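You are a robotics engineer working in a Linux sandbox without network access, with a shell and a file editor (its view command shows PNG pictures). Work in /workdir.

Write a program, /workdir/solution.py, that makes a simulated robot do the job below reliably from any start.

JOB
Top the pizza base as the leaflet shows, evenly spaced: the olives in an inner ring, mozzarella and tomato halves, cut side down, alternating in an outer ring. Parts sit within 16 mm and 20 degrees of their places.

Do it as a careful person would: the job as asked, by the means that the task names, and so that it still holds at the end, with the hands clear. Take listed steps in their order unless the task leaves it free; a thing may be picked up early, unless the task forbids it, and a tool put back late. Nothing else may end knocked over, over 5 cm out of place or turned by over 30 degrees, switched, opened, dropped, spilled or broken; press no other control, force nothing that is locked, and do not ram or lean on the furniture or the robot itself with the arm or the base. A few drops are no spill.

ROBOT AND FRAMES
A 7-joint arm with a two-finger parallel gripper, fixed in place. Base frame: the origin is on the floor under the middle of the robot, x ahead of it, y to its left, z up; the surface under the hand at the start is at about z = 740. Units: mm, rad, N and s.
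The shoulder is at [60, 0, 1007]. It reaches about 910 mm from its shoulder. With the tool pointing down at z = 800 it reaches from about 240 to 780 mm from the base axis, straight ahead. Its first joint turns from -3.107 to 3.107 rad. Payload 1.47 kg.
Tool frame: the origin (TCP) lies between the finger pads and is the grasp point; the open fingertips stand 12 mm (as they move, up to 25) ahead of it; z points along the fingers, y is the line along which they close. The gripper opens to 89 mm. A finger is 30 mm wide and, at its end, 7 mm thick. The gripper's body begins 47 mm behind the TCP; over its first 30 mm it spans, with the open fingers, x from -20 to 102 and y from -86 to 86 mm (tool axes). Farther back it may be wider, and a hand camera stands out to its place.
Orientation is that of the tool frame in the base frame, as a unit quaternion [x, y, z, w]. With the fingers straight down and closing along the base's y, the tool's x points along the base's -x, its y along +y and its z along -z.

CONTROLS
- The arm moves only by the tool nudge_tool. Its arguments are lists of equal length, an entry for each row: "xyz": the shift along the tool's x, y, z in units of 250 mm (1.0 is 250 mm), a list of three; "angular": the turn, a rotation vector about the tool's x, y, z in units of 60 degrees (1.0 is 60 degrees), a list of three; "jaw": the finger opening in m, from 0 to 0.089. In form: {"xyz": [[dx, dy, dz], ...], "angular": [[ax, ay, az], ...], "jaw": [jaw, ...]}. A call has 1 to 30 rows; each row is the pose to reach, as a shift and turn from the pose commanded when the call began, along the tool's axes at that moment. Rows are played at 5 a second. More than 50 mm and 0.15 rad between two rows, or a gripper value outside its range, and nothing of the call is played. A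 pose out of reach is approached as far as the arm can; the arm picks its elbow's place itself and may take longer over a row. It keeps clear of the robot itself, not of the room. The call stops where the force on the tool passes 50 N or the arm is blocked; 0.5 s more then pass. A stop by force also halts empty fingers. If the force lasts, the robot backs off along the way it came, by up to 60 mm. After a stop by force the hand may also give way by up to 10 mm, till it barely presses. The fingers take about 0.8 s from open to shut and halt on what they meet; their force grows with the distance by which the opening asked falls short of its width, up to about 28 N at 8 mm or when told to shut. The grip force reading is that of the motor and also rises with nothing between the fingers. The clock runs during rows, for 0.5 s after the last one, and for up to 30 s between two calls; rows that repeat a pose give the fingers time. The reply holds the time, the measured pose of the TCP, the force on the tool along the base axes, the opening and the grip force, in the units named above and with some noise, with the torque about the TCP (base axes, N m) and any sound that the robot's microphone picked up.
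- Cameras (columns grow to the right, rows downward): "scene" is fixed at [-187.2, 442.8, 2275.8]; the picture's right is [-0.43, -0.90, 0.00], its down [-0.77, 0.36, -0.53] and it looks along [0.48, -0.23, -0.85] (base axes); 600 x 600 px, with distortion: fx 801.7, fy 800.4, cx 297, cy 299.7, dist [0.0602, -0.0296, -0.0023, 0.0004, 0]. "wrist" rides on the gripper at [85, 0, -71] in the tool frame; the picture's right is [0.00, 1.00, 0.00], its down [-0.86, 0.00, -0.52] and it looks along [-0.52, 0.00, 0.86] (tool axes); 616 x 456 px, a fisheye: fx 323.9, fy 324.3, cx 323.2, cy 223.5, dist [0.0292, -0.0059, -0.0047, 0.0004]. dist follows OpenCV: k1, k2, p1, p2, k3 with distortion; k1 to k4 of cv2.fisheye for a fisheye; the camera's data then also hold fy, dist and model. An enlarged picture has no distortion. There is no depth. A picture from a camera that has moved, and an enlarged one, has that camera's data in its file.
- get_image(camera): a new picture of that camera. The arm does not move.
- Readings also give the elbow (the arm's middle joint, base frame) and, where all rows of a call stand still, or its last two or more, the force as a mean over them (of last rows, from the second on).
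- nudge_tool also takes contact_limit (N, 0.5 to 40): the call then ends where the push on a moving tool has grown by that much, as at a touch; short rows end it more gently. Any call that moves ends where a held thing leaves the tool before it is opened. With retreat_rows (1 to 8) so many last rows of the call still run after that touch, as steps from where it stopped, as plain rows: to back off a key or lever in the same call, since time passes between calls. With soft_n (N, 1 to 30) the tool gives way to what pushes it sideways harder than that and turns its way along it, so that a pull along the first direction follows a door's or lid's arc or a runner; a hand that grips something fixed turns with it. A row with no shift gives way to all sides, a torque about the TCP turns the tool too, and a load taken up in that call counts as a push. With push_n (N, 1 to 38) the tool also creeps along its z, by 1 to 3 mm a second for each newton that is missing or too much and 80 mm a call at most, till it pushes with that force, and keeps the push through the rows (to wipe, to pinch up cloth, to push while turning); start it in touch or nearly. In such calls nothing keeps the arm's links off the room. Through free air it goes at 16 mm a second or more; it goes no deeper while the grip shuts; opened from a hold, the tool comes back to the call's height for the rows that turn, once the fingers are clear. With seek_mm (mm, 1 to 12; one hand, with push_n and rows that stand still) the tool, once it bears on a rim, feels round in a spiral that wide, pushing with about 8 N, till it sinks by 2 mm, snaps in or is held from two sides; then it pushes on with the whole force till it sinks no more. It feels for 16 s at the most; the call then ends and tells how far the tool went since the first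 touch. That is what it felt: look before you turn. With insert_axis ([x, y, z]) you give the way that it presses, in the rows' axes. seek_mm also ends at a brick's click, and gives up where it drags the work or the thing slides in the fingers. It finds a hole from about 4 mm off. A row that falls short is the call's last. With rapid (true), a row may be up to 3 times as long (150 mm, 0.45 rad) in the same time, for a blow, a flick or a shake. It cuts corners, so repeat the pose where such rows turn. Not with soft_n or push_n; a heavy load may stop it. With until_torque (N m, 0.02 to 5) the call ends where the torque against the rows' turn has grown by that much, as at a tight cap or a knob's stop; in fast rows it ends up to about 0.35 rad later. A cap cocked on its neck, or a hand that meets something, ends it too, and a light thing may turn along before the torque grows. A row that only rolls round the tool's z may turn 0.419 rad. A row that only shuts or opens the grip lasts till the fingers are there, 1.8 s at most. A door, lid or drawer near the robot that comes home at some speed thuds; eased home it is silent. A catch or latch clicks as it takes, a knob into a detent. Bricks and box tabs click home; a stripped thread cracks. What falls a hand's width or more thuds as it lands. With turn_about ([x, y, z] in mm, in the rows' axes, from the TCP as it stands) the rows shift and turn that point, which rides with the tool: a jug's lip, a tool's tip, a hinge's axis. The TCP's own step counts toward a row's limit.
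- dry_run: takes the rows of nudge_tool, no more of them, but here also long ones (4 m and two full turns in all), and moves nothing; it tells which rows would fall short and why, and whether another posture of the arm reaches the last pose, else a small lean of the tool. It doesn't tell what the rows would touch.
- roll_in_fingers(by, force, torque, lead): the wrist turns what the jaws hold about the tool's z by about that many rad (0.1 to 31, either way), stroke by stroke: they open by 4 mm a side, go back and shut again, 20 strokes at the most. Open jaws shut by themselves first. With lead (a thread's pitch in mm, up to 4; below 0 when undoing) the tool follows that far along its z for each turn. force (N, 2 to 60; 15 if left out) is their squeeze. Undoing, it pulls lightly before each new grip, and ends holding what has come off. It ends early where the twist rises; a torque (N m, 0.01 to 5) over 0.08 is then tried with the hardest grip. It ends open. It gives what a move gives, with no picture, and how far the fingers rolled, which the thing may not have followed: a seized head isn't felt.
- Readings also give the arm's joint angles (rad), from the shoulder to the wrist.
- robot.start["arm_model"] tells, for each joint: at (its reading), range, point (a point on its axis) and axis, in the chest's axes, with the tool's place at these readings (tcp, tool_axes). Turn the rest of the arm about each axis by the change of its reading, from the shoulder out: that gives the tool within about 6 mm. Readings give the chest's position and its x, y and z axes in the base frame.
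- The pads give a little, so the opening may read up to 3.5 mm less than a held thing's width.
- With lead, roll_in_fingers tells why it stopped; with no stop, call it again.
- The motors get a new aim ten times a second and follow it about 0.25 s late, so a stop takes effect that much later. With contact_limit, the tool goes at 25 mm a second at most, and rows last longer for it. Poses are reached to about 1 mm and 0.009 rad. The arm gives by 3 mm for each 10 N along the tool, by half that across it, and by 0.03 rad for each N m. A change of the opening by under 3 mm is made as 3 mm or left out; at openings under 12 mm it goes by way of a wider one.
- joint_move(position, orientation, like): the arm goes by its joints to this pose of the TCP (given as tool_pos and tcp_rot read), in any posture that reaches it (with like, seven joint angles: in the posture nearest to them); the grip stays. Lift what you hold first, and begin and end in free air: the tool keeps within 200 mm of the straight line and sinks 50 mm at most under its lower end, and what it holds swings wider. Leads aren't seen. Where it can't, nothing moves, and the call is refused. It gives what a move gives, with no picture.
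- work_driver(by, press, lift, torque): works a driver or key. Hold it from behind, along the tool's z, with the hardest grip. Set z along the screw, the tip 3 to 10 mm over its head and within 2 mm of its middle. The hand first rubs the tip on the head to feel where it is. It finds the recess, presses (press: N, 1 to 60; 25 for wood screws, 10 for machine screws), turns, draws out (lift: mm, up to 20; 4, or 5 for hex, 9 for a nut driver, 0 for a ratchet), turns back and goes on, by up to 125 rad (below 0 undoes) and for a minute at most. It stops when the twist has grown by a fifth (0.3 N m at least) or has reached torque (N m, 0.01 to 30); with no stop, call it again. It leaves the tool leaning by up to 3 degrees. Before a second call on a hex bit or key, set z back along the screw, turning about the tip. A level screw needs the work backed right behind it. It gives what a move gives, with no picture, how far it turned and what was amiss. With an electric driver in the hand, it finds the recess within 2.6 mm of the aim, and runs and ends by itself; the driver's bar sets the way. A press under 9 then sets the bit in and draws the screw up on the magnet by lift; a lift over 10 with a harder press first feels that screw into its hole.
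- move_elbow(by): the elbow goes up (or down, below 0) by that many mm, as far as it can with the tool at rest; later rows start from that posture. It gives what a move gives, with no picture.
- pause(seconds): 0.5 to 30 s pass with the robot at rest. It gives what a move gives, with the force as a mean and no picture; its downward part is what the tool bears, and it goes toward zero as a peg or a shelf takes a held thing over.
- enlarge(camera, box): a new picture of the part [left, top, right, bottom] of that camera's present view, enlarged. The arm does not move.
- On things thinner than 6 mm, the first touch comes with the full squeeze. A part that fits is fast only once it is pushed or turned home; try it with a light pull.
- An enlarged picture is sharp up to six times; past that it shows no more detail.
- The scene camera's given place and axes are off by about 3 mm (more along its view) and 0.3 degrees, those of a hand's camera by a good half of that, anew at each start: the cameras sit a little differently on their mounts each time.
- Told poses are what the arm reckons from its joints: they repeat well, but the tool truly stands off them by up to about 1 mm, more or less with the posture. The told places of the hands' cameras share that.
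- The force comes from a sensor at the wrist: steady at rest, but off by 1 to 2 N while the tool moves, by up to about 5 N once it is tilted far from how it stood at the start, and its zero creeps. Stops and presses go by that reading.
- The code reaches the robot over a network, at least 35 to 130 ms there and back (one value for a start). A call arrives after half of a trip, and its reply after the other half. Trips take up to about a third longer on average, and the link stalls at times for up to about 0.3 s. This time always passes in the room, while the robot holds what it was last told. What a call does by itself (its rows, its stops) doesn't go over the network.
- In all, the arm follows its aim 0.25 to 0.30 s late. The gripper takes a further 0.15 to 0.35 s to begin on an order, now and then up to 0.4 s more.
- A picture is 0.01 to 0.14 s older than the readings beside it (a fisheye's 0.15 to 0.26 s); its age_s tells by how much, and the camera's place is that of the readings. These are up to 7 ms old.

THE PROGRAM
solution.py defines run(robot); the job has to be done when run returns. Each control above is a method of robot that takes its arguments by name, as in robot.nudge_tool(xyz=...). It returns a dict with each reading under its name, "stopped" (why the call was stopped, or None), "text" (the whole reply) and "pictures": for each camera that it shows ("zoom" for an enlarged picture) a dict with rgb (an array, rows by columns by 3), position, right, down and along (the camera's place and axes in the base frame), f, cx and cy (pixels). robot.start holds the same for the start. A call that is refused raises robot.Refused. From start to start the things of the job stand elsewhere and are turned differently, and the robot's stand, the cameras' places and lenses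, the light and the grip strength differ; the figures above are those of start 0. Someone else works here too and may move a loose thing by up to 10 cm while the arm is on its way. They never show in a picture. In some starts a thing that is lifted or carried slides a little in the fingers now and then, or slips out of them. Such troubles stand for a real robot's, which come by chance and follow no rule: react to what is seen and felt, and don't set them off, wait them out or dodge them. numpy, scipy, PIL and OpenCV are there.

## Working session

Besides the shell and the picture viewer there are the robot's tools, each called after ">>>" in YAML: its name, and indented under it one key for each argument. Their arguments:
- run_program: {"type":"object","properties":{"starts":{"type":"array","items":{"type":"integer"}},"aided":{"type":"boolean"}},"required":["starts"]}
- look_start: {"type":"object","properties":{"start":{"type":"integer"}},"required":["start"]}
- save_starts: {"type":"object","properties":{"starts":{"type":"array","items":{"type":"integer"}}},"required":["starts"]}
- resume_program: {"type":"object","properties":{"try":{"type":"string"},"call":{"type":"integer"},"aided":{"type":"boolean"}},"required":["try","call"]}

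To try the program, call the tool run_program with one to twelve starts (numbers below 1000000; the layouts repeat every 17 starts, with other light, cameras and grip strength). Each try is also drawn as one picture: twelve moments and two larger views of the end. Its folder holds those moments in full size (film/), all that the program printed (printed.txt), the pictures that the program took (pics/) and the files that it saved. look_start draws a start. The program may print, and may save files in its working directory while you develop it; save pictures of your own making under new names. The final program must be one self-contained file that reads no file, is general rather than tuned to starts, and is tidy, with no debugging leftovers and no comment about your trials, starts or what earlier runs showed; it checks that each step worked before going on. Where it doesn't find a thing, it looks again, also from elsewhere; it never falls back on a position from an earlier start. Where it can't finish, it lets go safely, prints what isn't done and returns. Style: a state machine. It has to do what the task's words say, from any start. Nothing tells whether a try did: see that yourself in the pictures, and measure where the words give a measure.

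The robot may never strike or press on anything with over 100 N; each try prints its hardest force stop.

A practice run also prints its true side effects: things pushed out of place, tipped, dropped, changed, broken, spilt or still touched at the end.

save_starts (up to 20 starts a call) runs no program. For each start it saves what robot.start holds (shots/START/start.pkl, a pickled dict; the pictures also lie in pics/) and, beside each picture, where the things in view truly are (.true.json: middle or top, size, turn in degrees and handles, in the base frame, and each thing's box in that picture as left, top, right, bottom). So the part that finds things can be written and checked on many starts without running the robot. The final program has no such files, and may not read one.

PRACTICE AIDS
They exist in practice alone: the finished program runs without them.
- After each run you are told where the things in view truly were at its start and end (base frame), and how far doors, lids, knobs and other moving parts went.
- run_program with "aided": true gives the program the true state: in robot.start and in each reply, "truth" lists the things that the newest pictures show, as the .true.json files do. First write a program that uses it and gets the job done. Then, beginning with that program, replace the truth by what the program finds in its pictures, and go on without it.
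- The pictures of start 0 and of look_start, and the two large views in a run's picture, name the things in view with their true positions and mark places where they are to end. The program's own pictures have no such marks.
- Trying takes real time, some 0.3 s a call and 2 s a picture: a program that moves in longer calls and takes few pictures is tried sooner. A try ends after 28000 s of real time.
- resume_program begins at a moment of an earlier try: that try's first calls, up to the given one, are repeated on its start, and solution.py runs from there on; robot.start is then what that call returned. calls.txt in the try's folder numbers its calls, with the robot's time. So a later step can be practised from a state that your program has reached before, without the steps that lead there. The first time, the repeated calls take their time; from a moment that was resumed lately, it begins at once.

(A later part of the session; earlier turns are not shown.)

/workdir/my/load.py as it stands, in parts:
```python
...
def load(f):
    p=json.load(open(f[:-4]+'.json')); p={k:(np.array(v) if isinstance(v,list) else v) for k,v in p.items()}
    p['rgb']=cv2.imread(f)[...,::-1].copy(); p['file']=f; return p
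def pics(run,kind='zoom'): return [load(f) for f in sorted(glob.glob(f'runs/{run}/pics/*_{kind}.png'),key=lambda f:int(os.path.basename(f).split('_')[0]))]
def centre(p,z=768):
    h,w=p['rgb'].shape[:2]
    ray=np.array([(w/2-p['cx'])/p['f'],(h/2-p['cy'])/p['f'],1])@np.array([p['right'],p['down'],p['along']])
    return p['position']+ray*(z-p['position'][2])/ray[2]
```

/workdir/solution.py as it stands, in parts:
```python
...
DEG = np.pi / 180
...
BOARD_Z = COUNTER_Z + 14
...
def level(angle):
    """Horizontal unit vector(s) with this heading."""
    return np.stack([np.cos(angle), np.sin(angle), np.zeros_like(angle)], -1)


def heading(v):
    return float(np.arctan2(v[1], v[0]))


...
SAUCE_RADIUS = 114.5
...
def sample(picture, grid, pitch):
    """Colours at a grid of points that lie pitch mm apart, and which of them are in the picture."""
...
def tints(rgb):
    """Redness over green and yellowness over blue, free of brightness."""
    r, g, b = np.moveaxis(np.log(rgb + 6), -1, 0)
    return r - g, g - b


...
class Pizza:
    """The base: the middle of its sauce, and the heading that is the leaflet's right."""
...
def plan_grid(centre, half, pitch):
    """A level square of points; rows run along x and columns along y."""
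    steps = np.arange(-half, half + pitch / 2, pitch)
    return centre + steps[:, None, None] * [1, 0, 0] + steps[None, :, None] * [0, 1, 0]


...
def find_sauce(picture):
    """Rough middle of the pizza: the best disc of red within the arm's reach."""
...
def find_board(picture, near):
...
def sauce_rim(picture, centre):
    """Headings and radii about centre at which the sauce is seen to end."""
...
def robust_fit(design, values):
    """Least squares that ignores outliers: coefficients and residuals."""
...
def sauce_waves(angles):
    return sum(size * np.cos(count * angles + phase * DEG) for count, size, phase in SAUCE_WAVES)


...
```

```bash
cd /workdir && sed -n 255,405p runs/011_start9/printed.txt | cut -c1-220
```

```text
      #388 t=623.0 rows 11 lim 3.0 z=801.8 F=[-0.6, 0.8, 0.6] jaw 26.4 gap 27.5 sq 2.1 
      #389 t=626.2 rows 20 lim 1.5 z=793.3 F=[-0.4, 0.5, 0.7] jaw 26.4 gap 27.5 sq 2.1 stopped in row 13: the force on the tool changed by as much as was asked; the commanded pose now lies on the r
      #390 t=627.9 rows 3 lim None z=793.4 F=[-0.5, 0.5, 0.7] jaw 34.2 gap 34.3 sq 0.0 
[inspect] #391 t=629 real=679 mozzarella ball [650.   6. 775.]
    fit mozzarella ball [649.3   5.4 778.9] sc 0.78 lean 0 yaw 87 foot 767.9 err [ 0.3 -0.6  2.9] tilt 0 yaw 63.0
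[review] #397 t=636 real=687 
    pizza (array([606. , -70.9, 765. ]), -90) placed 12 loose [('t', 556, 269, 94), ('t', 555, 151, 93), ('t', 558, 208, 92), ('t', 493, 204, 91), ('t', 432, 169, 64), ('t', 419, 261, 55)]
[inspect] #399 t=638 real=690 tomato half [556. 270. 768.]
    fit tomato half [555.3 268.  767.8] sc 0.88 lean 7 yaw 1 foot 756.2 
[pick] #406 t=647 real=701 
    plan 4.1 grip 0.5 psi 94 tilt 0 w 26.1 m 5 held [ 0.3 -0.  16.3] stretch 488 -> [682. -27. 765.] psi 30 tilt 0 z 792.8
      #409 t=657.2 rows 19 lim 3.0 z=785.5 F=[0.0, 0.4, 0.6] jaw 36.1 gap 36.4 sq 0.1 
      #410 t=659.2 rows 22 lim 1.5 z=782.9 F=[-0.2, 0.7, 1.1] jaw 36.1 gap 36.4 sq 0.0 stopped in row 7: the force on the tool changed by as much as was asked; the commanded pose now lies on the ro
      #412 t=661.9 rows 3 lim None z=785.1 F=[-0.3, 0.6, 0.4] jaw 28.1 gap 28.6 sq 0.1 
      #413 t=663.1 rows 3 lim None z=785.1 F=[-0.4, 0.6, 0.7] jaw 24.9 gap 26.5 sq 2.7 
    errs [1.6] sq 2.6 q [-2.075, -0.642, 2.489, 1.819, 0.503, 0.857, -1.473]
[carry] #414 t=665 real=715 
    errs [1.6] sq 2.4 q [-2.576, -0.853, 2.286, 1.491, 0.695, 1.11, -0.958]
[put_down] #416 t=668 real=719 
      #417 t=670.9 rows 10 lim 3.0 z=801.9 F=[-0.4, 0.5, 0.8] jaw 24.9 gap 26.5 sq 2.5 
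      #418 t=674.4 rows 21 lim 1.5 z=792.3 F=[-0.4, 0.5, 0.7] jaw 24.9 gap 26.9 sq 3.0 stopped in row 14: the force on the tool changed by as much as was asked; the commanded pose now lies on the r
      #419 t=675.9 rows 3 lim None z=792.3 F=[-0.2, 0.4, 0.6] jaw 31.1 gap 31.3 sq 0.0 
[inspect] #420 t=677 real=729 tomato half [682. -27. 775.]
    fit tomato half [683.  -25.6 775.5] sc 0.81 lean 4 yaw -0 foot 764.7 
[inspect] #426 t=684 real=736 tomato half [559. 209. 768.]
    fit tomato half [559.1 207.6 766.7] sc 0.87 lean 4 yaw 1 foot 755.8 
[pick] #433 t=691 real=746 
    plan 3.8 grip 0.7 psi 22 tilt 0 w 26.4 m 5 held [ 0.  -0.2 16.6] stretch 465 -> [606.  17. 765.] psi 0 tilt 0 z 792.5
      #436 t=700.7 rows 19 lim 3.0 z=785.1 F=[-0.2, 0.2, 0.9] jaw 36.4 gap 36.4 sq 0.0 
      #437 t=702.2 rows 22 lim 1.5 z=783.0 F=[-0.1, 0.7, 0.9] jaw 36.4 gap 36.4 sq 0.0 stopped in row 4: the force on the tool changed by as much as was asked; the commanded pose now lies on the ro
      #439 t=704.9 rows 3 lim None z=785.3 F=[-0.2, 0.6, 0.7] jaw 28.4 gap 28.6 sq 0.1 
      #440 t=706.2 rows 3 lim None z=785.4 F=[-0.5, 0.5, 0.6] jaw 25.2 gap 26.5 sq 2.2 
    errs [2.2] sq 2.4 q [-1.927, -0.716, 2.208, 1.901, 0.737, 0.909, -0.471]
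[carry] #441 t=708 real=758 
    errs [2.2] sq 2.6 q [-2.208, -0.73, 2.073, 1.859, 0.747, 1.021, -0.452]
[put_down] #443 t=710 real=762 
      #444 t=713.2 rows 11 lim 3.0 z=801.5 F=[-0.5, 0.4, 0.8] jaw 25.2 gap 26.5 sq 2.8 
      #445 t=716.6 rows 20 lim 1.5 z=792.4 F=[-0.2, 0.5, 1.0] jaw 25.2 gap 26.5 sq 2.1 stopped in row 14: the force on the tool changed by as much as was asked; the commanded pose now lies on the r
      #446 t=718.3 rows 3 lim None z=792.4 F=[-0.4, 0.7, 0.7] jaw 31.4 gap 31.3 sq 0.0 
[inspect] #447 t=720 real=772 tomato half [606.  17. 775.]
    fit tomato half [606.   17.4 775.1] sc 0.82 lean 4 yaw 0 foot 764.2 
[inspect] #453 t=726 real=779 tomato half [556. 151. 768.]
    fit tomato half [555.9 149.8 767.9] sc 0.85 lean 3 yaw 2 foot 757.3 
[pick] #460 t=732 real=789 
    plan 4.1 grip 0.7 psi 11 tilt 0 w 26.3 m 5 held [ 0.   0.1 17. ] stretch 443 -> [ 606. -159.  765.] psi 0 tilt 0 z 792.5
      #463 t=740.0 rows 17 lim 3.0 z=790.5 F=[-0.3, 0.5, 0.6] jaw 36.3 gap 36.4 sq 0.0 
      #464 t=743.1 rows 22 lim 1.5 z=783.1 F=[-0.5, 0.7, 1.1] jaw 36.3 gap 36.4 sq 0.1 stopped in row 13: the force on the tool changed by as much as was asked; the commanded pose now lies on the r
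      #466 t=745.6 rows 3 lim None z=785.3 F=[-0.3, 0.7, 0.6] jaw 28.3 gap 28.6 sq 0.0 
      #467 t=746.9 rows 3 lim None z=785.3 F=[-0.3, 0.6, 0.6] jaw 25.1 gap 26.5 sq 3.0 
    errs [0.7] sq 2.6 q [-1.922, -0.71, 2.117, 1.993, 0.789, 0.902, -0.421]
[carry] #468 t=748 real=803 
    errs [0.7] sq 2.6 q [-2.578, -0.799, 2.082, 1.759, 0.798, 1.072, -0.78]
[put_down] #470 t=752 real=807 
      #471 t=754.7 rows 10 lim 3.0 z=801.7 F=[-0.2, 0.3, 0.7] jaw 25.1 gap 26.5 sq 2.9 
      #472 t=758.2 rows 21 lim 1.5 z=792.2 F=[-0.2, 0.4, 0.6] jaw 25.1 gap 26.5 sq 2.5 stopped in row 14: the force on the tool changed by as much as was asked; the commanded pose now lies on the r
      #473 t=759.6 rows 3 lim None z=792.2 F=[-0.3, 0.5, 0.7] jaw 31.3 gap 31.3 sq 0.0 
[inspect] #474 t=761 real=817 tomato half [ 606. -159.  775.]
    fit tomato half [ 606.3 -158.3  775.1] sc 0.84 lean 0 yaw 0 foot 765.1 
[inspect] #480 t=767 real=824 tomato half [493. 205. 768.]
    fit tomato half [493.3 203.4 768.1] sc 0.88 lean 6 yaw 0 foot 756.8 err [ 0.3 -0.6  0.1] tilt 0 yaw -71.0
[pick] #487 t=775 real=834 
    plan 4.4 grip 1.0 psi -15 tilt 0 w 26.4 m 5 held [ 0.1  0.3 16.3] stretch 404 -> [ 530. -115.  765.] psi -60 tilt 0 z 792.5
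      #490 t=783.0 rows 17 lim 3.0 z=790.6 F=[0.0, 0.5, 0.7] jaw 36.4 gap 36.4 sq 0.1 
      #491 t=786.0 rows 22 lim 1.5 z=783.1 F=[-0.1, 0.8, 1.0] jaw 36.4 gap 36.4 sq 0.0 stopped in row 12: the force on the tool changed by as much as was asked; the commanded pose now lies on the r
      #493 t=788.7 rows 3 lim None z=785.2 F=[0.1, 0.5, 0.6] jaw 28.4 gap 28.6 sq 0.0 
      #494 t=790.0 rows 3 lim None z=785.2 F=[0.3, 0.3, 0.8] jaw 25.2 gap 26.5 sq 2.9 
    errs [1.2] sq 3.0 q [-1.587, -0.724, 1.957, 2.138, 0.88, 0.909, 0.103]
[carry] #495 t=791 real=847 
    errs [1.2] sq 2.0 q [-2.19, -0.752, 1.819, 2.103, 0.881, 1.03, 0.202]
[put_down] #497 t=795 real=852 
      #498 t=797.6 rows 10 lim 3.0 z=801.5 F=[-0.3, 0.7, 0.5] jaw 25.2 gap 26.5 sq 3.1 
      #499 t=801.1 rows 20 lim 1.5 z=792.1 F=[0.1, 0.7, 0.6] jaw 25.2 gap 26.5 sq 3.2 stopped in row 14: the force on the tool changed by as much as was asked; the commanded pose now lies on the r
      #500 t=802.7 rows 3 lim None z=792.2 F=[0.0, 0.7, 0.5] jaw 31.4 gap 31.3 sq 0.1 
[inspect] #501 t=804 real=861 tomato half [ 530. -115.  775.]
    fit tomato half [ 530.4 -115.5  775.3] sc 0.83 lean 1 yaw -3 foot 765.1 err [ 0.4 -0.5  0.3] tilt 0 yaw -116.0
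[inspect] #507 t=811 real=868 tomato half [420. 262. 768.]
    fit tomato half [420.3 263.7 752. ] sc 0.65 lean 109 yaw 153 foot 739.8 err [ 0.3 -0.3 -0. ] tilt 110 yaw 80.0
[pick] #514 t=818 real=876 
    plan 19.1 grip 5.8 psi 171 tilt -13 w 27.0 m 5 held [-1.6 -0.6 19. ] stretch 331 -> [359.  10. 740.] psi 90 tilt 63 z 765.5
      #517 t=829.1 rows 22 lim 3.0 z=778.7 F=[-0.1, 0.4, 0.6] jaw 37.0 gap 37.1 sq 0.1 
      #518 t=829.9 rows 1 lim 3.0 z=775.5 F=[-0.4, 0.6, 0.9] jaw 37.0 gap 37.1 sq 0.0 
      #519 t=833.1 rows 22 lim 1.5 z=767.3 F=[-0.1, 0.5, 0.6] jaw 37.0 gap 37.1 sq 0.0 stopped in row 13: the force on the tool changed by as much as was asked; the commanded pose now lies on the r
      #521 t=835.8 rows 3 lim None z=769.5 F=[-0.3, 0.7, 0.6] jaw 29.0 gap 29.2 sq 0.0 
      #522 t=837.1 rows 3 lim None z=769.5 F=[-0.4, 0.9, 1.0] jaw 25.8 gap 26.9 sq 2.4 
    errs [1.2] sq 2.5 q [-0.314, 0.379, 0.962, 2.4, -0.972, 0.565, -1.557]
[carry] #523 t=838 real=887 
    errs [1.2] sq 2.9 q [-1.963, 0.815, 1.29, 2.534, 0.154, 1.025, -2.19]
[put_down] #524 t=842 real=890 
      #525 t=847.0 rows 19 lim 3.0 z=774.6 F=[-0.3, -0.6, 0.3] jaw 25.8 gap 26.9 sq 2.4 
      #526 t=850.4 rows 21 lim 1.5 z=765.6 F=[-0.2, -0.2, 0.3] jaw 25.8 gap 26.9 sq 1.9 stopped in row 14: the force on the tool changed by as much as was asked; the commanded pose now lies on the r
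      #527 t=852.1 rows 3 lim None z=765.7 F=[-0.3, -0.1, 0.4] jaw 32.0 gap 32.3 sq 0.1 
[inspect] #528 t=854 real=900 tomato half [359.  10. 750.]
    fit tomato half [3.615e+02 3.000e-01 7.491e+02] sc 0.86 lean 3 yaw 1 foot 738.6 err [-0.5 -1.7 -0.9] tilt 0 yaw 36.0
[pick] #535 t=861 real=917 
    plan 4.3 grip 0.7 psi -25 tilt 0 w 26.2 m 5 held [-0.1  0.1 17. ] stretch 226 -> [530. -27. 765.] psi -30 tilt 0 z 792.6
      #538 t=872.2 rows 22 lim 3.0 z=779.0 F=[-0.1, 0.6, 0.6] jaw 36.2 gap 36.4 sq 0.1 
      #539 t=873.4 rows 3 lim 3.0 z=771.8 F=[-0.3, 0.6, 0.6] jaw 36.2 gap 36.4 sq 0.0 
      #540 t=876.3 rows 22 lim 1.5 z=764.8 F=[-0.2, 0.7, 0.8] jaw 36.2 gap 36.4 sq 0.0 stopped in row 11: the force on the tool changed by as much as was asked; the commanded pose now lies on the r
      #542 t=879.0 rows 3 lim None z=767.1 F=[-0.1, 0.6, 0.4] jaw 28.2 gap 28.6 sq 0.0 
      #543 t=880.3 rows 3 lim None z=767.1 F=[-0.1, 0.7, 0.3] jaw 25.0 gap 26.5 sq 2.1 
    errs [1.1] sq 2.6 q [-0.798, -0.192, 0.881, 2.845, 0.349, 0.438, 0.197]
[carry] #544 t=882 real=930 
    errs [1.1] sq 2.3 q [-0.867, 0.297, 0.824, 2.206, -0.307, 0.757, 0.688]
[put_down] #546 t=884 real=934 
      #547 t=887.3 rows 11 lim 3.0 z=801.6 F=[-0.3, 0.4, 0.4] jaw 25.0 gap 26.5 sq 2.5 
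      #548 t=891.1 rows 21 lim 1.5 z=791.9 F=[-0.3, 0.5, 0.4] jaw 25.0 gap 26.5 sq 2.5 stopped in row 16: the force on the tool changed by as much as was asked; the commanded pose now lies on the r
      #549 t=892.6 rows 3 lim None z=791.9 F=[-0.4, 0.6, 0.3] jaw 31.2 gap 31.3 sq 0.0 
[inspect] #550 t=894 real=944 tomato half [530. -27. 775.]
    fit tomato half [530.2 -26.5 774.6] sc 0.83 lean 0 yaw 0 foot 764.6 err [ 0.2 -0.5 -0.4] tilt 0 yaw 32.0
[inspect] #556 t=900 real=950 tomato half [432. 169. 768.]
    fit tomato half [430.6 166.8 755.7] sc 0.70 lean 43 yaw 6 foot 739.9 err [ 0.6 -2.2 -0.3] tilt 38 yaw 96.0
[pick] #563 t=909 real=961 
    plan 7.3 grip 2.8 psi 5 tilt 0 w 26.2 m 5 held [ 6.3  0.  16.9] stretch 325 -> [359.  10. 740.] psi 90 tilt -38 z 769.5
      #566 t=919.4 rows 22 lim 3.0 z=777.6 F=[0.1, 0.7, 0.4] jaw 36.2 gap 36.0 sq 0.0 
      #567 t=920.4 rows 2 lim 3.0 z=773.3 F=[0.0, 0.6, 0.3] jaw 36.2 gap 36.0 sq 0.0 
      #568 t=923.6 rows 22 lim 1.5 z=765.2 F=[-0.1, 0.6, 0.7] jaw 36.2 gap 36.0 sq 0.0 stopped in row 13: the force on the tool changed by as much as was asked; the commanded pose now lies on the r
      #570 t=926.3 rows 3 lim None z=772.2 F=[-0.2, 0.6, 0.4] jaw 28.2 gap 27.9 sq 0.0 
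      #571 t=927.5 rows 3 lim None z=772.3 F=[-0.4, 0.7, 0.7] jaw 25.0 gap 26.5 sq 2.6 
    errs [1.1] sq 2.2 q [-1.492, -0.37, 1.97, 2.47, 0.616, 0.616, -0.103]
[carry] #572 t=929 real=977 
    errs [1.1] sq 2.5 q [-0.817, -0.349, 1.271, 2.676, -0.363, 0.876, -0.915]
[put_down] #573 t=933 real=981 
      #574 t=936.9 rows 18 lim 3.0 z=778.9 F=[0.1, 1.1, 0.6] jaw 25.0 gap 26.5 sq 3.2 
      #575 t=940.3 rows 21 lim 1.5 z=769.1 F=[0.0, 1.1, 1.2] jaw 25.0 gap 26.5 sq 3.0 stopped in row 14: the force on the tool changed by as much as was asked; the commanded pose now lies on the r
      #576 t=941.9 rows 3 lim None z=769.1 F=[-0.1, 0.8, 0.8] jaw 31.2 gap 31.3 sq 0.1 
[inspect] #577 t=943 real=993 tomato half [359.  10. 750.]
    fit tomato half [358.3  10.  749.4] sc 0.86 lean 6 yaw 0 foot 738.1 err [ 0.3 -2.  -0.6] tilt 0 yaw 179.0
[pick] #584 t=950 real=1008 
    plan 4.4 grip 0.1 psi -0 tilt 0 w 26.2 m 5 held [ 0.3 -0.  16.3] stretch 222 -> [ 682. -115.  765.] psi -30 tilt 0 z 792.6
      #587 t=960.7 rows 22 lim 3.0 z=779.5 F=[-0.1, 0.4, 0.6] jaw 36.2 gap 36.0 sq 0.1 
      #588 t=961.9 rows 3 lim 3.0 z=771.3 F=[-0.1, 0.6, 0.5] jaw 36.2 gap 36.0 sq 0.0 
      #589 t=964.5 rows 22 lim 1.5 z=764.6 F=[-0.5, 0.6, 1.8] jaw 36.2 gap 36.0 sq 0.6 stopped in row 10: the force on the tool changed by as much as was asked; the commanded pose now lies on the r
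      #591 t=967.3 rows 3 lim None z=766.7 F=[-0.1, 0.5, 0.5] jaw 28.2 gap 27.9 sq 0.1 
      #592 t=968.6 rows 3 lim None z=766.8 F=[-0.3, 0.6, 0.5] jaw 25.0 gap 25.5 sq 1.3 
      #593 t=969.9 rows 3 lim None z=766.8 F=[0.0, 0.5, 0.6] jaw 28.2 gap 28.9 sq 0.2 
      #594 t=971.5 rows 3 lim None z=766.8 F=[-0.1, 0.4, 0.7] jaw 24.4 gap 25.5 sq 2.5 
    errs [1.4] sq 1.7 q [-0.731, -0.202, 0.846, 2.85, 0.351, 0.45, -0.218]
[carry] #595 t=973 real=1027 
    errs [1.4] sq 1.8 q [-0.576, 0.761, 0.538, 1.449, -0.414, 1.044, 0.572]
[put_down] #597 t=977 real=1033 
      #598 t=979.6 rows 11 lim 3.0 z=801.8 F=[-0.3, 0.4, 0.8] jaw 24.4 gap 25.5 sq 2.0 
      #599 t=983.4 rows 21 lim 1.5 z=791.5 F=[-0.3, 0.3, 0.9] jaw 24.4 gap 25.5 sq 2.5 stopped in row 16: the force on the tool changed by as much as was asked; the commanded pose now lies on the r
      #600 t=984.8 rows 3 lim None z=791.5 F=[-0.2, 0.3, 0.4] jaw 31.2 gap 31.3 sq 0.0 
[inspect] #601 t=986 real=1047 tomato half [ 682. -115.  775.]
    fit tomato half [ 683.7 -115.6  775.5] sc 0.83 lean 4 yaw 2 foot 764.6 err [-0.3 -1.6  0.5] tilt 0 yaw 149.0
[review] #607 t=992 real=1056 
    pizza (array([610.7, -71.5, 765. ]), -89) placed 11 loose [('m', 699, -69, 78), ('m', 568, -147, 78), ('t', 536, -116, 74), ('o', 647, -49, 62), ('o', 611, -113, 60), ('o', 575, -48, 57), ('o', 651, -91, 48)]
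[inspect] #609 t=995 real=1060 mozzarella ball [700. -70. 775.]
    fit mozzarella ball [698.2 -69.8 778.1] sc 0.85 lean 0 yaw 0 foot 767.1 err [ 0.2 -0.8  2.1] tilt 0 yaw -176.0
[inspect] #615 t=1003 real=1069 olive [647. -50. 775.]
    fit olive [645.1 -49.6 775.8] sc 0.78 lean 0 yaw 31 foot 766.3 err [ 0.1 -0.6  1.8] tilt 0 yaw 31.0
```

```bash
cd /workdir; ls runs/011_start9 | head -20; ls runs/011_start9/film | head -30; sed -n 405,440p runs/011_start9/printed.txt | cut -c1-200; grep -n "" runs/011_start9/calls.txt | sed -n 548,610p | cut -c1-200
```

```text
calls.txt
film
film.png
fit_156.pkl
fit_513.pkl
fit_562.pkl
fit_633.pkl
pics
printed.txt
solution.py
00_0s.png
01_26s.png
02_74s.png
03_111s.png
04_159s.png
05_251s.png
06_347s.png
07_541s.png
08_636s.png
09_746s.png
10_920s.png
11_1046s.png
    fit olive [645.1 -49.6 775.8] sc 0.78 lean 0 yaw 31 foot 766.3 err [ 0.1 -0.6  1.8] tilt 0 yaw 31.0
[inspect] #621 t=1009 real=1077 olive [651. -91. 775.]
    fit olive [647.2 -91.6 776.1] sc 0.81 lean 2 yaw -27 foot 766.6 err [ 0.2 -0.6  2.1] tilt 0 yaw -28.0
[inspect] #627 t=1016 real=1086 olive [ 612. -114.  775.]
    fit olive [ 610.5 -112.3  776. ] sc 0.60 lean 6 yaw -90 foot 766.1 err [ 0.5 -0.3  2. ] tilt 0 yaw -89.0
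[inspect] #633 t=1022 real=1095 mozzarella ball [ 568. -148.  775.]
    fit mozzarella ball [ 567.6 -146.8  777.8] sc 0.77 lean 0 yaw 66 foot 766.8 err [0.6 0.2 1.8] tilt 0 yaw 65.0
[inspect] #639 t=1029 real=1104 olive [576. -49. 775.]
    fit olive [573.7 -50.3 775.9] sc 0.81 lean 1 yaw 152 foot 766.3 err [ 0.7 -0.3  1.9] tilt 0 yaw 151.0
[inspect] #645 t=1035 real=1112 tomato half [ 536. -117.  775.]
    fit tomato half [ 534.7 -117.3  775.1] sc 0.85 lean 1 yaw -3 foot 764.9 err [-0.3 -0.3  0.1] tilt 0 yaw -116.0
[finish] #651 t=1042 real=1120 
The pizza is topped.
548:548 891.1 s nudge_tool
549:549 892.6 s nudge_tool
550:550 894.1 s nudge_tool
551:551 896.1 s nudge_tool
552:552 896.2 s enlarge
553:553 898.1 s nudge_tool
554:554 898.2 s enlarge
555:555 900.4 s nudge_tool
556:556 900.5 s enlarge
557:557 904.9 s nudge_tool
558:558 905.0 s enlarge
559:559 907.1 s nudge_tool
560:560 907.2 s enlarge
561:561 909.4 s nudge_tool
562:562 909.5 s enlarge
563:563 910.2 s dry_run
564:564 914.1 s nudge_tool
565:565 914.2 s enlarge
566:566 919.4 s nudge_tool
567:567 920.4 s nudge_tool
568:568 923.6 s nudge_tool
569:569 924.6 s nudge_tool
570:570 926.3 s nudge_tool
571:571 927.5 s nudge_tool
572:572 929.0 s nudge_tool
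573:573 932.6 s nudge_tool
574:574 936.9 s nudge_tool
575:575 940.3 s nudge_tool
576:576 941.9 s nudge_tool
577:577 943.4 s nudge_tool
578:578 946.0 s nudge_tool
579:579 946.1 s enlarge
580:580 948.1 s nudge_tool
581:581 948.2 s enlarge
582:582 950.4 s nudge_tool
583:583 950.5 s enlarge
584:584 951.7 s dry_run
585:585 955.4 s nudge_tool
586:586 955.5 s enlarge
587:587 960.7 s nudge_tool
588:588 961.9 s nudge_tool
589:589 964.5 s nudge_tool
590:590 965.5 s nudge_tool
591:591 967.3 s nudge_tool
592:592 968.6 s nudge_tool
593:593 969.9 s nudge_tool
594:594 971.5 s nudge_tool
595:595 972.9 s nudge_tool
596:596 976.6 s nudge_tool
597:597 976.7 s get_image
598:598 979.6 s nudge_tool
599:599 983.4 s nudge_tool
600:600 984.8 s nudge_tool
601:601 986.3 s nudge_tool
602:602 988.1 s nudge_tool
603:603 988.2 s enlarge
604:604 990.1 s nudge_tool
605:605 990.2 s enlarge
606:606 992.3 s nudge_tool
607:607 992.4 s enlarge
608:608 994.8 s nudge_tool
609:609 995.0 s enlarge
610:610 998.4 s nudge_tool
```

```bash
cd /workdir && cat my/load.py my/t_still.py; ls runs/011_start9/pics | tail -50
```

```text
import json,glob,cv2,numpy as np,os
def load(f):
    p=json.load(open(f[:-4]+'.json')); p={k:(np.array(v) if isinstance(v,list) else v) for k,v in p.items()}
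    p['rgb']=cv2.imread(f)[...,::-1].copy(); p['file']=f; return p
def pics(run,kind='zoom'): return [load(f) for f in sorted(glob.glob(f'runs/{run}/pics/*_{kind}.png'),key=lambda f:int(os.path.basename(f).split('_')[0]))]
def centre(p,z=768):
    h,w=p['rgb'].shape[:2]
    ray=np.array([(w/2-p['cx'])/p['f'],(h/2-p['cy'])/p['f'],1])@np.array([p['right'],p['down'],p['along']])
    return p['position']+ray*(z-p['position'][2])/ray[2]
import sys; sys.path[:0]=['.','my']
from solution import *
from load import *
for run,pz,he in (('011_start1',Pizza(np.array([605.,-20,765]),-90*DEG),-4),('011_start2',Pizza(np.array([605.,-70,765]),-90*DEG),4.5),('011_start9',Pizza(np.array([655.,-70,765]),-90*DEG),0),('011_start0',Pizza(np.array([646.,31,765]),18*DEG),-2.3)):
    print(run)
    for p in pics(run,'wrist')[2:24]:
        out=''
        for z in (0,-he):
            a,r=sauce_rim(p,pz.pos+z*UP); res=r-SAUCE_RADIUS-sauce_waves(a-pz.yaw)
            if len(a)<10: out+='few'; continue
            c,e=robust_fit(np.column_stack([np.ones(len(a)),level(a)[:,:2]]),res)
            sh=c[1:]-c[0]/SAUCE_RADIUS*(pz.pos-p['position'])[:2]
            out+=' | n %d in5 %d inl %d c %s shift %s'%(len(a),np.sum(abs(res)<4),np.sum(abs(e)<1.5),c.round(1),sh.round(1))
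        print(' ',p['file'][-14:-10],p['position'].round(),out)
660_zoom.json
660_zoom.png
662_zoom.json
662_zoom.png
664_zoom.json
664_zoom.png
666_zoom.json
666_zoom.png
668_zoom.json
668_zoom.png
670_zoom.json
670_zoom.png
672_zoom.json
672_zoom.png
674_zoom.json
674_zoom.png
676_zoom.json
676_zoom.png
678_zoom.json
678_zoom.png
680_zoom.json
680_zoom.png
682_zoom.json
682_zoom.png
684_zoom.json
684_zoom.png
686_zoom.json
686_zoom.png
688_zoom.json
688_zoom.png
691_zoom.json
691_zoom.png
693_zoom.json
693_zoom.png
695_zoom.json
695_zoom.png
697_zoom.json
697_zoom.png
699_zoom.json
699_zoom.png
701_zoom.json
701_zoom.png
703_zoom.json
703_zoom.png
705_zoom.json
705_zoom.png
707_zoom.json
707_zoom.png
709_zoom.json
709_zoom.png
```

```bash
cd /workdir && cat > my/t9.py <<'E'
import sys; sys.path[:0]=['.','my']
from solution import *
from load import *
import glob,os
pz=Pizza(np.array([606.,-70.9,765]),-90*DEG)
fs=sorted(glob.glob('runs/011_start9/pics/*.png'),key=lambda f:int(os.path.basename(f).split('_')[0]))
for f in fs[-75:]:
    p=load(f)
    a,r=sauce_rim(p,pz.pos); res=r-SAUCE_RADIUS-sauce_waves(a-pz.yaw)
    out=''
    if len(a)>20:
        c,e=robust_fit(np.column_stack([np.ones(len(a)),level(a)[:,:2]]),res)
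        out='n %d med %.1f meandir %.0f c %s'%(len(a),np.median(res),heading(level(a).mean(0))/DEG,c.round(1))
    print(os.path.basename(f),p['position'].round(),centre(p).round(),out)
E
python3 my/t9.py
```

```text
457_zoom.png [549. 352. 903.] [556. 269. 768.] 
465_wrist.png [755.  15. 902.] [681. -21. 768.] n 241 med 0.3 meandir 32 c [ 0.7 -1.1  0.7]
472_zoom.png [682. -28. 925.] [693. -29. 768.] n 129 med 0.8 meandir 35 c [ 0.8 -0.7  0.9]
474_zoom.png [ 649. -136.  915.] [697.  -6. 768.] n 66 med 0.8 meandir 33 c [-1.3  1.4  2.2]
476_zoom.png [657.  85. 916.] [696. -51. 768.] n 70 med 0.9 meandir 12 c [ 0.4  0.7 -1. ]
478_zoom.png [560. 207. 918.] [569. 211. 768.] 
480_zoom.png [570.  92. 908.] [565. 224. 768.] 
482_zoom.png [494. 298. 909.] [575. 195. 768.] 
485_zoom.png [639. 239. 902.] [561. 207. 768.] 
494_wrist.png [691.  17. 903.] [607.  23. 768.] n 192 med 1.0 meandir 36 c [ 0.8 -0.2  1. ]
500_zoom.png [606.  16. 925.] [617.  16. 768.] n 118 med 1.5 meandir 88 c [ 1.7  0.1 -0.3]
502_zoom.png [578. -94. 915.] [619.  38. 768.] n 45 med 1.5 meandir 87 c [ 4.  -0.6 -2.6]
504_zoom.png [573. 125. 914.] [620.  -6. 768.] n 66 med 0.7 meandir 84 c [-1.8 -0.1  2.7]
506_zoom.png [556. 150. 919.] [566. 152. 768.] 
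508_zoom.png [556.  34. 908.] [563. 166. 768.] 
510_zoom.png [498. 248. 908.] [572. 135. 768.] 
513_zoom.png [640. 165. 902.] [554. 148. 768.] 
522_wrist.png [ 690. -160.  903.] [ 607. -153.  768.] n 217 med 0.6 meandir -3 c [0.6 0.  1.2]
528_zoom.png [ 606. -161.  925.] [ 617. -163.  768.] n 119 med 0.7 meandir -73 c [ 1.2 -0.3  0.5]
530_zoom.png [ 550. -258.  915.] [ 625. -142.  768.] n 72 med -0.7 meandir -84 c [ 3.1 -0.4  4. ]
532_zoom.png [606. -45. 916.] [ 613. -186.  768.] n 53 med 1.5 meandir -86 c [-0.6  0.3 -2.2]
534_zoom.png [493. 204. 917.] [503. 207. 768.] 
536_zoom.png [508.  89. 907.] [499. 222. 768.] 
538_zoom.png [425. 294. 909.] [510. 192. 768.] 
541_zoom.png [576. 181. 904.] [492. 202. 768.] 
550_wrist.png [ 573. -189.  902.] [ 537. -114.  768.] n 201 med 0.3 meandir -70 c [0.9 1.3 0.5]
556_zoom.png [ 529. -116.  926.] [ 540. -118.  768.] n 125 med 0.9 meandir -148 c [ 0.9 -0.2  0.2]
558_zoom.png [ 479. -218.  916.] [547. -99. 768.] n 84 med 1.1 meandir -172 c [ 0.7 -0.5  0.5]
560_zoom.png [523.  -3. 914.] [ 539. -142.  768.] n 70 med 2.2 meandir -143 c [2.6 0.4 0.2]
562_zoom.png [421. 260. 919.] [428. 267. 768.] 
564_zoom.png [455. 152. 908.] [424. 282. 768.] 
566_zoom.png [339. 341. 908.] [440. 254. 768.] 
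569_zoom.png [317. 279. 881.] [407. 266. 768.] 
584_zoom.png [359.  10. 900.] [359.  18. 768.] 
586_zoom.png [473. -28. 893.] [362.   6. 768.] 
588_zoom.png [250. -30. 889.] [360.   6. 768.] 
591_zoom.png [439. -37. 902.] [371.  -6. 768.] 
601_wrist.png [604. -72. 902.] [535. -22. 768.] n 191 med -0.2 meandir 149 c [ 1.2  2.3 -0.7]
607_zoom.png [529. -29. 925.] [540. -28. 768.] n 135 med 0.0 meandir 143 c [ 1.2  1.5 -0.2]
609_zoom.png [ 494. -136.  915.] [544.  -7. 768.] n 78 med 0.1 meandir 136 c [ 0.9  1.1 -0.1]
611_zoom.png [505.  83. 915.] [542. -51. 768.] n 76 med -0.5 meandir 170 c [ 0.3  0.8 -0.9]
613_zoom.png [433. 169. 918.] [429. 178. 768.] 
615_zoom.png [547. 180. 908.] [415. 172. 768.] 
617_zoom.png [342.  99. 909.] [445. 184. 768.] 
620_zoom.png [510. 173. 902.] [438. 166. 768.] 
635_zoom.png [360.  10. 900.] [360.  18. 768.] 
637_zoom.png [471. -16. 893.] [359.  15. 768.] 
639_zoom.png [247. -24. 888.] [355.  15. 768.] 
642_zoom.png [444.   9. 903.] [368.   8. 768.] 
654_wrist.png [ 755. -159.  902.] [ 686. -110.  768.] n 230 med 2.8 meandir -30 c [-0.1  4.8 -1.3]
660_zoom.png [ 682. -117.  925.] [ 693. -118.  768.] n 134 med 3.7 meandir -41 c [ 0.6  4.  -0.2]
662_zoom.png [ 636. -221.  915.] [701. -97. 768.] n 64 med 3.9 meandir -15 c [-1.   5.2 -0.3]
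664_zoom.png [671.  -3. 915.] [ 694. -143.  768.] n 64 med 4.6 meandir -40 c [ 2.6  2.4 -0.3]
666_zoom.png [ 592.  -70. 1075.] [630. -75. 768.] n 360 med 0.5 meandir 168 c [ 0.8  4.6 -0.4]
668_zoom.png [699. -72. 924.] [710. -72. 768.] n 138 med 3.6 meandir 9 c [ 0.4  3.9 -0.5]
670_zoom.png [ 659. -177.  916.] [715. -49. 768.] n 74 med 4.6 meandir 18 c [0.4 4.4 0.3]
672_zoom.png [681.  42. 915.] [710. -95. 768.] n 76 med 4.3 meandir -18 c [-0.4  5.  -0.9]
674_zoom.png [646. -51. 925.] [657. -51. 768.] n 140 med 3.9 meandir 27 c [0.6 4.1 0.4]
676_zoom.png [ 608. -158.  915.] [662. -28. 768.] n 44 med 4.0 meandir 49 c [-5.4  8.5  4.9]
678_zoom.png [625.  62. 915.] [658. -74. 768.] n 22 med 3.9 meandir 10 c [-4.7  9.6 -1.3]
680_zoom.png [651. -93. 926.] [662. -94. 768.] n 148 med 3.6 meandir -38 c [ 0.8  3.7 -0.4]
682_zoom.png [ 604. -196.  916.] [666. -72. 768.] n 45 med 4.2 meandir -9 c [-3.7  8.5  0.5]
684_zoom.png [636.  20. 915.] [ 659. -117.  768.] n 49 med 4.7 meandir -40 c [ 1.8  3.2 -1. ]
686_zoom.png [ 611. -115.  926.] [ 622. -116.  768.] n 126 med 0.8 meandir -85 c [1.4 3.7 1.1]
688_zoom.png [ 562. -216.  915.] [628. -95. 768.] 
691_zoom.png [601.  -1. 915.] [ 620. -138.  768.] n 28 med 1.1 meandir -88 c [7.3 4.2 6. ]
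693_zoom.png [ 568. -149.  925.] [ 578. -152.  768.] n 126 med -1.8 meandir -122 c [1.1 4.  1.1]
695_zoom.png [ 511. -245.  916.] [ 586. -130.  768.] n 66 med -1.1 meandir -110 c [6.  3.9 6.2]
697_zoom.png [566. -34. 914.] [ 575. -174.  768.] n 50 med 0.2 meandir -113 c [2.6 4.8 0.5]
699_zoom.png [576. -50. 926.] [586. -52. 768.] n 143 med -1.8 meandir 144 c [ 1.2  4.2 -0.5]
701_zoom.png [ 535. -158.  915.] [590. -29. 768.] n 24 med -0.7 meandir 119 c [-12.1  -2.3  12.2]
703_zoom.png [553.  63. 915.] [586. -74. 768.] 
705_zoom.png [ 537. -119.  925.] [ 546. -120.  768.] n 135 med -2.3 meandir -149 c [ 0.3  3.5 -0.8]
707_zoom.png [ 482. -220.  916.] [ 553. -101.  768.] n 76 med -2.7 meandir -167 c [ 0.3  3.3 -0.2]
709_zoom.png [529.  -4. 915.] [ 543. -144.  768.] n 71 med -1.4 meandir -142 c [ 0.6  3.6 -1.5]
```

```bash
cd /workdir && grep -v "^      #" runs/011_start2/printed.txt | cut -c1-260 | grep -n "fit .* None\|no way\|has moved\|survey\|search\|pizza (" | sed -n 1,90p
```

```text
1:[survey] #4 t=5 real=7 
2:    pizza (array([600., -68., 765.]), 0) placed 0 loose [('o', 571, -288, 103), ('o', 627, -407, 98), ('o', 571, -406, 95), ('o', 568, -346, 94), ('o', 627, -289, 93), ('o', 630, -349, 93)]
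4:    pizza (array([605.3, -67.7, 765. ]), -90) placed 0 loose [('o', 571, -288, 103), ('o', 627, -407, 98), ('o', 571, -406, 95), ('o', 568, -346, 94), ('o', 627, -289, 93), ('o', 630, -349, 93)]
61:carry: the pizza has moved
63:[survey] #196 t=321 real=366 
64:    pizza (array([600., -68., 765.]), 0) placed 5 loose [('o', 571, -288, 107)]
66:    pizza (array([605.9, -67.7, 765. ]), -90) placed 5 loose [('o', 571, -288, 107)]
73:carry: the pizza has moved
75:[survey] #231 t=388 real=437 
76:    pizza (array([600., -68., 765.]), 0) placed 5 loose [('o', 571, -286, 104)]
78:    pizza (array([604.7, -67.8, 765. ]), -90) placed 5 loose [('o', 571, -286, 104)]
90:    pizza (array([605.2, -68. , 765. ]), -90) placed 6 loose []
91:[survey] #271 t=457 real=513 
92:    pizza (array([600., -68., 765.]), 0) placed 6 loose []
94:    pizza (array([604.9, -68.3, 765. ]), -90) placed 6 loose []
95:[survey] #278 t=473 real=535 
96:    pizza (array([600., -68., 765.]), 0) placed 6 loose []
98:    pizza (array([605.5, -67.6, 765. ]), -90) placed 6 loose []
99:[search] #285 t=489 real=557 
100:    pizza (array([605.5, -67.6, 765. ]), -90) placed 6 loose []
102:    pizza (array([605.3, -68.1, 765. ]), -90) placed 6 loose []
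103:[survey] #307 t=518 real=593 
104:    pizza (array([600., -68., 765.]), 0) placed 6 loose []
106:    pizza (array([605.6, -68.4, 765. ]), -90) placed 6 loose []
107:[survey] #314 t=532 real=613 
108:    pizza (array([600., -68., 765.]), 0) placed 6 loose []
110:    pizza (array([605.2, -67.9, 765. ]), -90) placed 6 loose []
111:[survey] #321 t=548 real=634 
112:    pizza (array([600., -68., 765.]), 0) placed 6 loose []
114:    pizza (array([605.5, -67.2, 765. ]), -90) placed 6 loose []
115:[search] #328 t=565 real=655 
116:    pizza (array([605.5, -67.2, 765. ]), -90) placed 6 loose []
118:    pizza (array([605.4, -68.1, 765. ]), -90) placed 6 loose []
119:[survey] #350 t=595 real=692 
120:    pizza (array([600., -68., 765.]), 0) placed 6 loose [('t', 548, 266, 91), ('t', 552, 206, 89), ('t', 497, 206, 88), ('t', 548, 148, 87), ('m', 705, 267, 70), ('m', 649, 268, 69), ('m', 708, 206, 68), ('m', 705, 148, 64), ('m', 649, 149, 64), ('t', 424, 224
122:    pizza (array([605.4, -68.2, 765. ]), -90) placed 6 loose [('t', 548, 266, 91), ('t', 552, 206, 89), ('t', 497, 206, 88), ('t', 548, 148, 87), ('m', 705, 267, 70), ('m', 649, 268, 69), ('m', 708, 206, 68), ('m', 705, 148, 64), ('m', 649, 149, 64), ('t', 424
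129:carry: the pizza has moved
131:[survey] #385 t=666 real=768 
132:    pizza (array([600., -68., 765.]), 0) placed 6 loose []
134:    pizza (array([605.5, -68.7, 765. ]), -90) placed 6 loose []
```

```bash
cd /workdir && python3 - <<'E'
import pickle,json,glob,numpy as np
s=pickle.load(open('shots/0/start.pkl','rb'))
m=s['arm_model']
print(m if not isinstance(m,dict) else {k:(v if k!='joints' else '') for k,v in m.items()})
for j in m.get('joints',[]): print(j)
for i in range(17):
    T=json.load(open(glob.glob(f'shots/{i}/pics/*scene.true.json')[0]))
    T=T if isinstance(T,list) else T.get('things',T)
    c=lambda t:np.array(t.get('centre',t.get('middle',t.get('top'))))
    pz=[t for t in T if 'pizza' in t['name']]
    ol=np.array([c(t) for t in T if 'olive' in t['name']]); mo=np.array([c(t) for t in T if 'mozz' in t['name']]); to=np.array([c(t) for t in T if 'tomato' in t['name']])
    print(i,c(pz[0]).round() if pz else None,'ol x',ol[:,0].min().round(),ol[:,0].max().round(),'y',ol[:,1].min().round(),ol[:,1].max().round(),'mo',mo[:,0].max().round(),mo[:,1].max().round(),'to',to.round().tolist())
E
```

```text
{'at': [1.62804, -0.78522, -1.27636, 1.94377, -0.74543, 1.5043, -2.61852], 'range': [[-3.05433, 3.05433], [-2.02458, 2.05949], [-3.05433, 3.05433], [-0.05236, 3.15905], [-3.05433, 3.05433], [-1.65806, 3.10669], [-3.05433, 3.05433]], 'point': [[60.0, 0.0, 0.0], [60.0, 0.0, 0.0], [71.8, -206.8, 207.2], [121.4, -193.2, 218.0], [446.9, -65.8, 252.0], [446.9, -65.8, 252.0], [512.7, -27.9, 155.0]], 'axis': [[0.0, 0.0, 1.0], [-0.9984, -0.0572, 0.0], [0.0404, -0.7058, 0.7073], [-0.3285, 0.6591, 0.6765], [0.864, 0.499, -0.0667], [-0.5002, 0.8659, -0.0004], [0.0001, -0.0005, -1.0]], 'slides': [False, False, False, False, False, False, False], 'tcp': [512.7, -27.9, 5.2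], 'tool_axes': [[-1.0, -0.0008, -0.0001], [-0.0008, 1.0, -0.0005], [0.0001, -0.0005, -1.0]]}
0 [646.  30. 764.] ol x 623.0 687.0 y -309.0 -189.0 mo 765.0 370.0 to [[549.0, 370.0, 768.0], [481.0, 358.0, 756.0], [465.0, 268.0, 750.0]]
1 [605. -20. 764.] ol x 573.0 637.0 y -359.0 -239.0 mo 715.0 320.0 to [[411.0, 262.0, 751.0], [493.0, 298.0, 768.0], [499.0, 201.0, 768.0]]
2 [605. -70. 764.] ol x 573.0 637.0 y -409.0 -289.0 mo 715.0 270.0 to [[504.0, 209.0, 768.0], [431.0, 229.0, 756.0], [411.0, 145.0, 750.0]]
3 [ 655. -120.  764.] ol x 623.0 687.0 y -459.0 -339.0 mo 765.0 220.0 to [[549.0, 220.0, 768.0], [473.0, 166.0, 750.0], [478.0, 114.0, 750.0]]
4 [605. -70. 764.] ol x 573.0 637.0 y -409.0 -289.0 mo 715.0 270.0 to [[431.0, 262.0, 756.0], [475.0, 196.0, 768.0], [430.0, 121.0, 756.0]]
5 [605. -70. 764.] ol x 573.0 637.0 y -409.0 -289.0 mo 715.0 270.0 to [[410.0, 267.0, 751.0], [483.0, 205.0, 768.0], [499.0, 151.0, 768.0]]
6 [ 605. -120.  764.] ol x 573.0 637.0 y -459.0 -340.0 mo 715.0 220.0 to [[499.0, 220.0, 768.0], [429.0, 216.0, 756.0], [399.0, 102.0, 750.0]]
7 [605. -70. 764.] ol x 573.0 637.0 y -409.0 -289.0 mo 715.0 270.0 to [[479.0, 209.0, 768.0], [425.0, 193.0, 750.0], [416.0, 132.0, 751.0]]
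8 [605. -20. 764.] ol x 573.0 637.0 y -359.0 -239.0 mo 715.0 320.0 to [[420.0, 282.0, 750.0], [495.0, 289.0, 768.0], [423.0, 212.0, 750.0]]
9 [605. -70. 764.] ol x 573.0 637.0 y -409.0 -289.0 mo 715.0 270.0 to [[493.0, 204.0, 768.0], [420.0, 264.0, 752.0], [430.0, 169.0, 756.0]]
10 [605. -70. 764.] ol x 573.0 637.0 y -409.0 -290.0 mo 715.0 270.0 to [[476.0, 225.0, 768.0], [395.0, 196.0, 750.0], [421.0, 100.0, 750.0]]
11 [655. -20. 764.] ol x 623.0 687.0 y -359.0 -239.0 mo 765.0 320.0 to [[473.0, 263.0, 750.0], [458.0, 316.0, 750.0], [451.0, 186.0, 750.0]]
12 [605.  30. 764.] ol x 573.0 637.0 y -309.0 -189.0 mo 715.0 370.0 to [[499.0, 370.0, 768.0], [495.0, 312.0, 768.0], [427.0, 269.0, 750.0]]
13 [ 605. -120.  764.] ol x 573.0 637.0 y -459.0 -339.0 mo 715.0 220.0 to [[428.0, 207.0, 750.0], [418.0, 147.0, 750.0], [430.0, 86.0, 756.0]]
14 [655. -70. 764.] ol x 623.0 687.0 y -409.0 -290.0 mo 765.0 270.0 to [[552.0, 253.0, 768.0], [445.0, 256.0, 750.0], [451.0, 111.0, 750.0]]
15 [605. -70. 764.] ol x 573.0 637.0 y -409.0 -289.0 mo 715.0 270.0 to [[414.0, 233.0, 750.0], [495.0, 212.0, 768.0], [403.0, 110.0, 750.0]]
16 [ 655. -120.  764.] ol x 623.0 687.0 y -459.0 -339.0 mo 765.0 220.0 to [[474.0, 202.0, 750.0], [555.0, 197.0, 768.0], [549.0, 101.0, 768.0]]
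```

```bash
cd /workdir && cat > my/t_board.py <<'E'
import sys; sys.path[:0]=['.','my']
from solution import *
from load import *
import glob
for run in ['011_start2','011_start0','011_start1','011_start9','010_start3']:
    for p in pics(run,'scene'):
        m=find_sauce(p); b=None if m is None else find_board(p,m)
        print(run,p['file'][-13:],m,b and (b.pos.round(),round(heading(b.back)/DEG,1),round(b.half_depth),round(b.half_length)))
E
python3 my/t_board.py | head -70; ls runs/011_start2/pics | grep scene.png | head -5
```

```text
011_start2 000_scene.png [600. -68. 765.] (array([ 600., -330.,  754.]), -0.0, 156, 174)
011_start2 002_scene.png [600. -68. 765.] (array([ 600., -328.,  754.]), -0.0, 156, 176)
011_start2 007_scene.png [600. -68. 765.] (array([ 600., -306.,  754.]), -0.0, 156, 198)
011_start2 234_scene.png [600. -68. 765.] (array([ 600., -308.,  754.]), -0.0, 156, 196)
011_start2 272_scene.png [600. -68. 765.] (array([ 600., -310.,  754.]), 0.0, 156, 194)
011_start2 315_scene.png [600. -68. 765.] (array([ 600., -308.,  754.]), -0.0, 156, 196)
011_start2 322_scene.png [600. -68. 765.] (array([ 600., -330.,  754.]), -0.0, 156, 174)
011_start2 352_scene.png [600. -68. 765.] (array([ 600., -308.,  754.]), -0.0, 156, 196)
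011_start2 359_scene.png [600. -68. 765.] (array([ 600., -326.,  754.]), 0.0, 156, 178)
011_start2 366_scene.png [600. -68. 765.] (array([ 600., -330.,  754.]), -0.0, 156, 174)
011_start2 396_scene.png [600. -68. 765.] (array([600., -70., 754.]), -0.0, 156, 434)
011_start2 433_scene.png [600. -68. 765.] (array([ 600., -324.,  754.]), -0.0, 156, 180)
011_start0 000_scene.png [660.  28. 765.] (array([667.,  30., 754.]), 0.5, 162, 442)
011_start0 002_scene.png [660.  32. 765.] (array([666.,  30., 754.]), 0.5, 162, 442)
011_start0 007_scene.png [660.  28. 765.] (array([667.,  30., 754.]), 0.5, 163, 443)
011_start0 118_scene.png [660.  28. 765.] (array([667.,  30., 754.]), 0.6, 163, 443)
011_start1 000_scene.png [600. -20. 765.] (array([598., -18., 754.]), -0.0, 158, 438)
011_start1 002_scene.png [600. -20. 765.] (array([598., -18., 754.]), -0.0, 158, 438)
011_start1 007_scene.png [600. -20. 765.] (array([597., -18., 754.]), -0.3, 159, 439)
011_start1 195_scene.png [600. -20. 765.] (array([597., -18., 754.]), -0.3, 159, 439)
011_start1 613_scene.png [600. -20. 765.] (array([597., -18., 754.]), -0.3, 159, 439)
011_start1 645_scene.png [600. -20. 765.] (array([597., -18., 754.]), -0.3, 159, 439)
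011_start1 679_scene.png [600. -20. 765.] (array([597., -18., 754.]), -0.3, 159, 439)
011_start1 762_scene.png [600. -20. 765.] (array([598., -18., 754.]), -0.3, 160, 439)
011_start1 797_scene.png [600. -20. 765.] (array([597., -18., 754.]), -0.3, 159, 439)
011_start1 829_scene.png [600. -20. 765.] (array([597., -18., 754.]), -0.3, 159, 439)
011_start1 861_scene.png [600. -20. 765.] (array([597., -18., 754.]), -0.3, 160, 439)
011_start1 893_scene.png [600. -20. 765.] (array([597., -18., 754.]), -0.3, 159, 439)
011_start1 927_scene.png [600. -20. 765.] (array([597., -18., 754.]), -0.3, 159, 439)
011_start1 959_scene.png [600. -20. 765.] (array([597., -18., 754.]), -0.3, 159, 439)
011_start1 001_scene.png [600. -20. 765.] (array([597., -18., 754.]), -0.3, 159, 439)
011_start1 035_scene.png [600. -20. 765.] (array([597., -18., 754.]), -0.3, 159, 439)
011_start1 067_scene.png [600. -20. 765.] (array([597., -18., 754.]), -0.3, 159, 438)
011_start1 101_scene.png [600. -20. 765.] (array([597., -18., 754.]), -0.3, 159, 439)
011_start1 137_scene.png [600. -20. 765.] (array([597., -18., 754.]), -0.3, 159, 439)
011_start1 173_scene.png [600. -20. 765.] (array([598., -18., 754.]), -0.3, 160, 439)
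011_start1 209_scene.png [600. -20. 765.] (array([597., -18., 754.]), -0.3, 159, 439)
011_start9 000_scene.png [604. -68. 765.] (array([605., -70., 754.]), -0.3, 160, 438)
011_start9 002_scene.png [604. -68. 765.] (array([605., -70., 754.]), -0.3, 159, 438)
011_start9 007_scene.png [604. -68. 765.] (array([604., -70., 754.]), -0.0, 160, 438)
010_start3 000_scene.png [ 660. -120.  765.] (array([ 658., -122.,  754.]), -0.0, 158, 438)
010_start3 002_scene.png [ 660. -120.  765.] (array([ 658., -122.,  754.]), -0.0, 158, 438)
010_start3 007_scene.png [ 660. -120.  765.] (array([ 658., -122.,  754.]), -0.0, 158, 438)
010_start3 146_scene.png [ 660. -120.  765.] (array([ 658., -122.,  754.]), -0.0, 158, 438)
000_scene.png
002_scene.png
007_scene.png
234_scene.png
272_scene.png
```

```bash
cd /workdir && cat > my/t_board2.py <<'E'
import sys; sys.path[:0]=['.','my']
from solution import *
from load import *
import glob
rows=[]
for f in ['runs/011_start2/pics/007_scene.png','runs/011_start0/pics/007_scene.png','runs/011_start9/pics/007_scene.png']:
    p=load(f); near=find_sauce(p); pitch=4
    grid = plan_grid(np.array([near[0], near[1], BOARD_Z]), 640, pitch)
    rgb, inside = sample(p, grid, pitch)
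    red, yellow = tints(rgb)
    g=(yellow - 2 * red > 0.3) & (red < -0.08) & inside
    o=ndimage.binary_opening(g)
    sc=np.clip((yellow-2*red)*255,0,255)
    ims=[rgb,np.dstack([sc]*3),np.dstack([g*255,o*255,o*255])]
    rows.append(np.hstack([i[80:240][::-1,::-1] for i in ims]).astype(np.uint8))
cv2.imwrite('my/board.png',cv2.resize(np.vstack(rows)[...,::-1],None,fx=1.8,fy=1.8))
E
python3 my/t_board2.py
```

```text
(no output)
```

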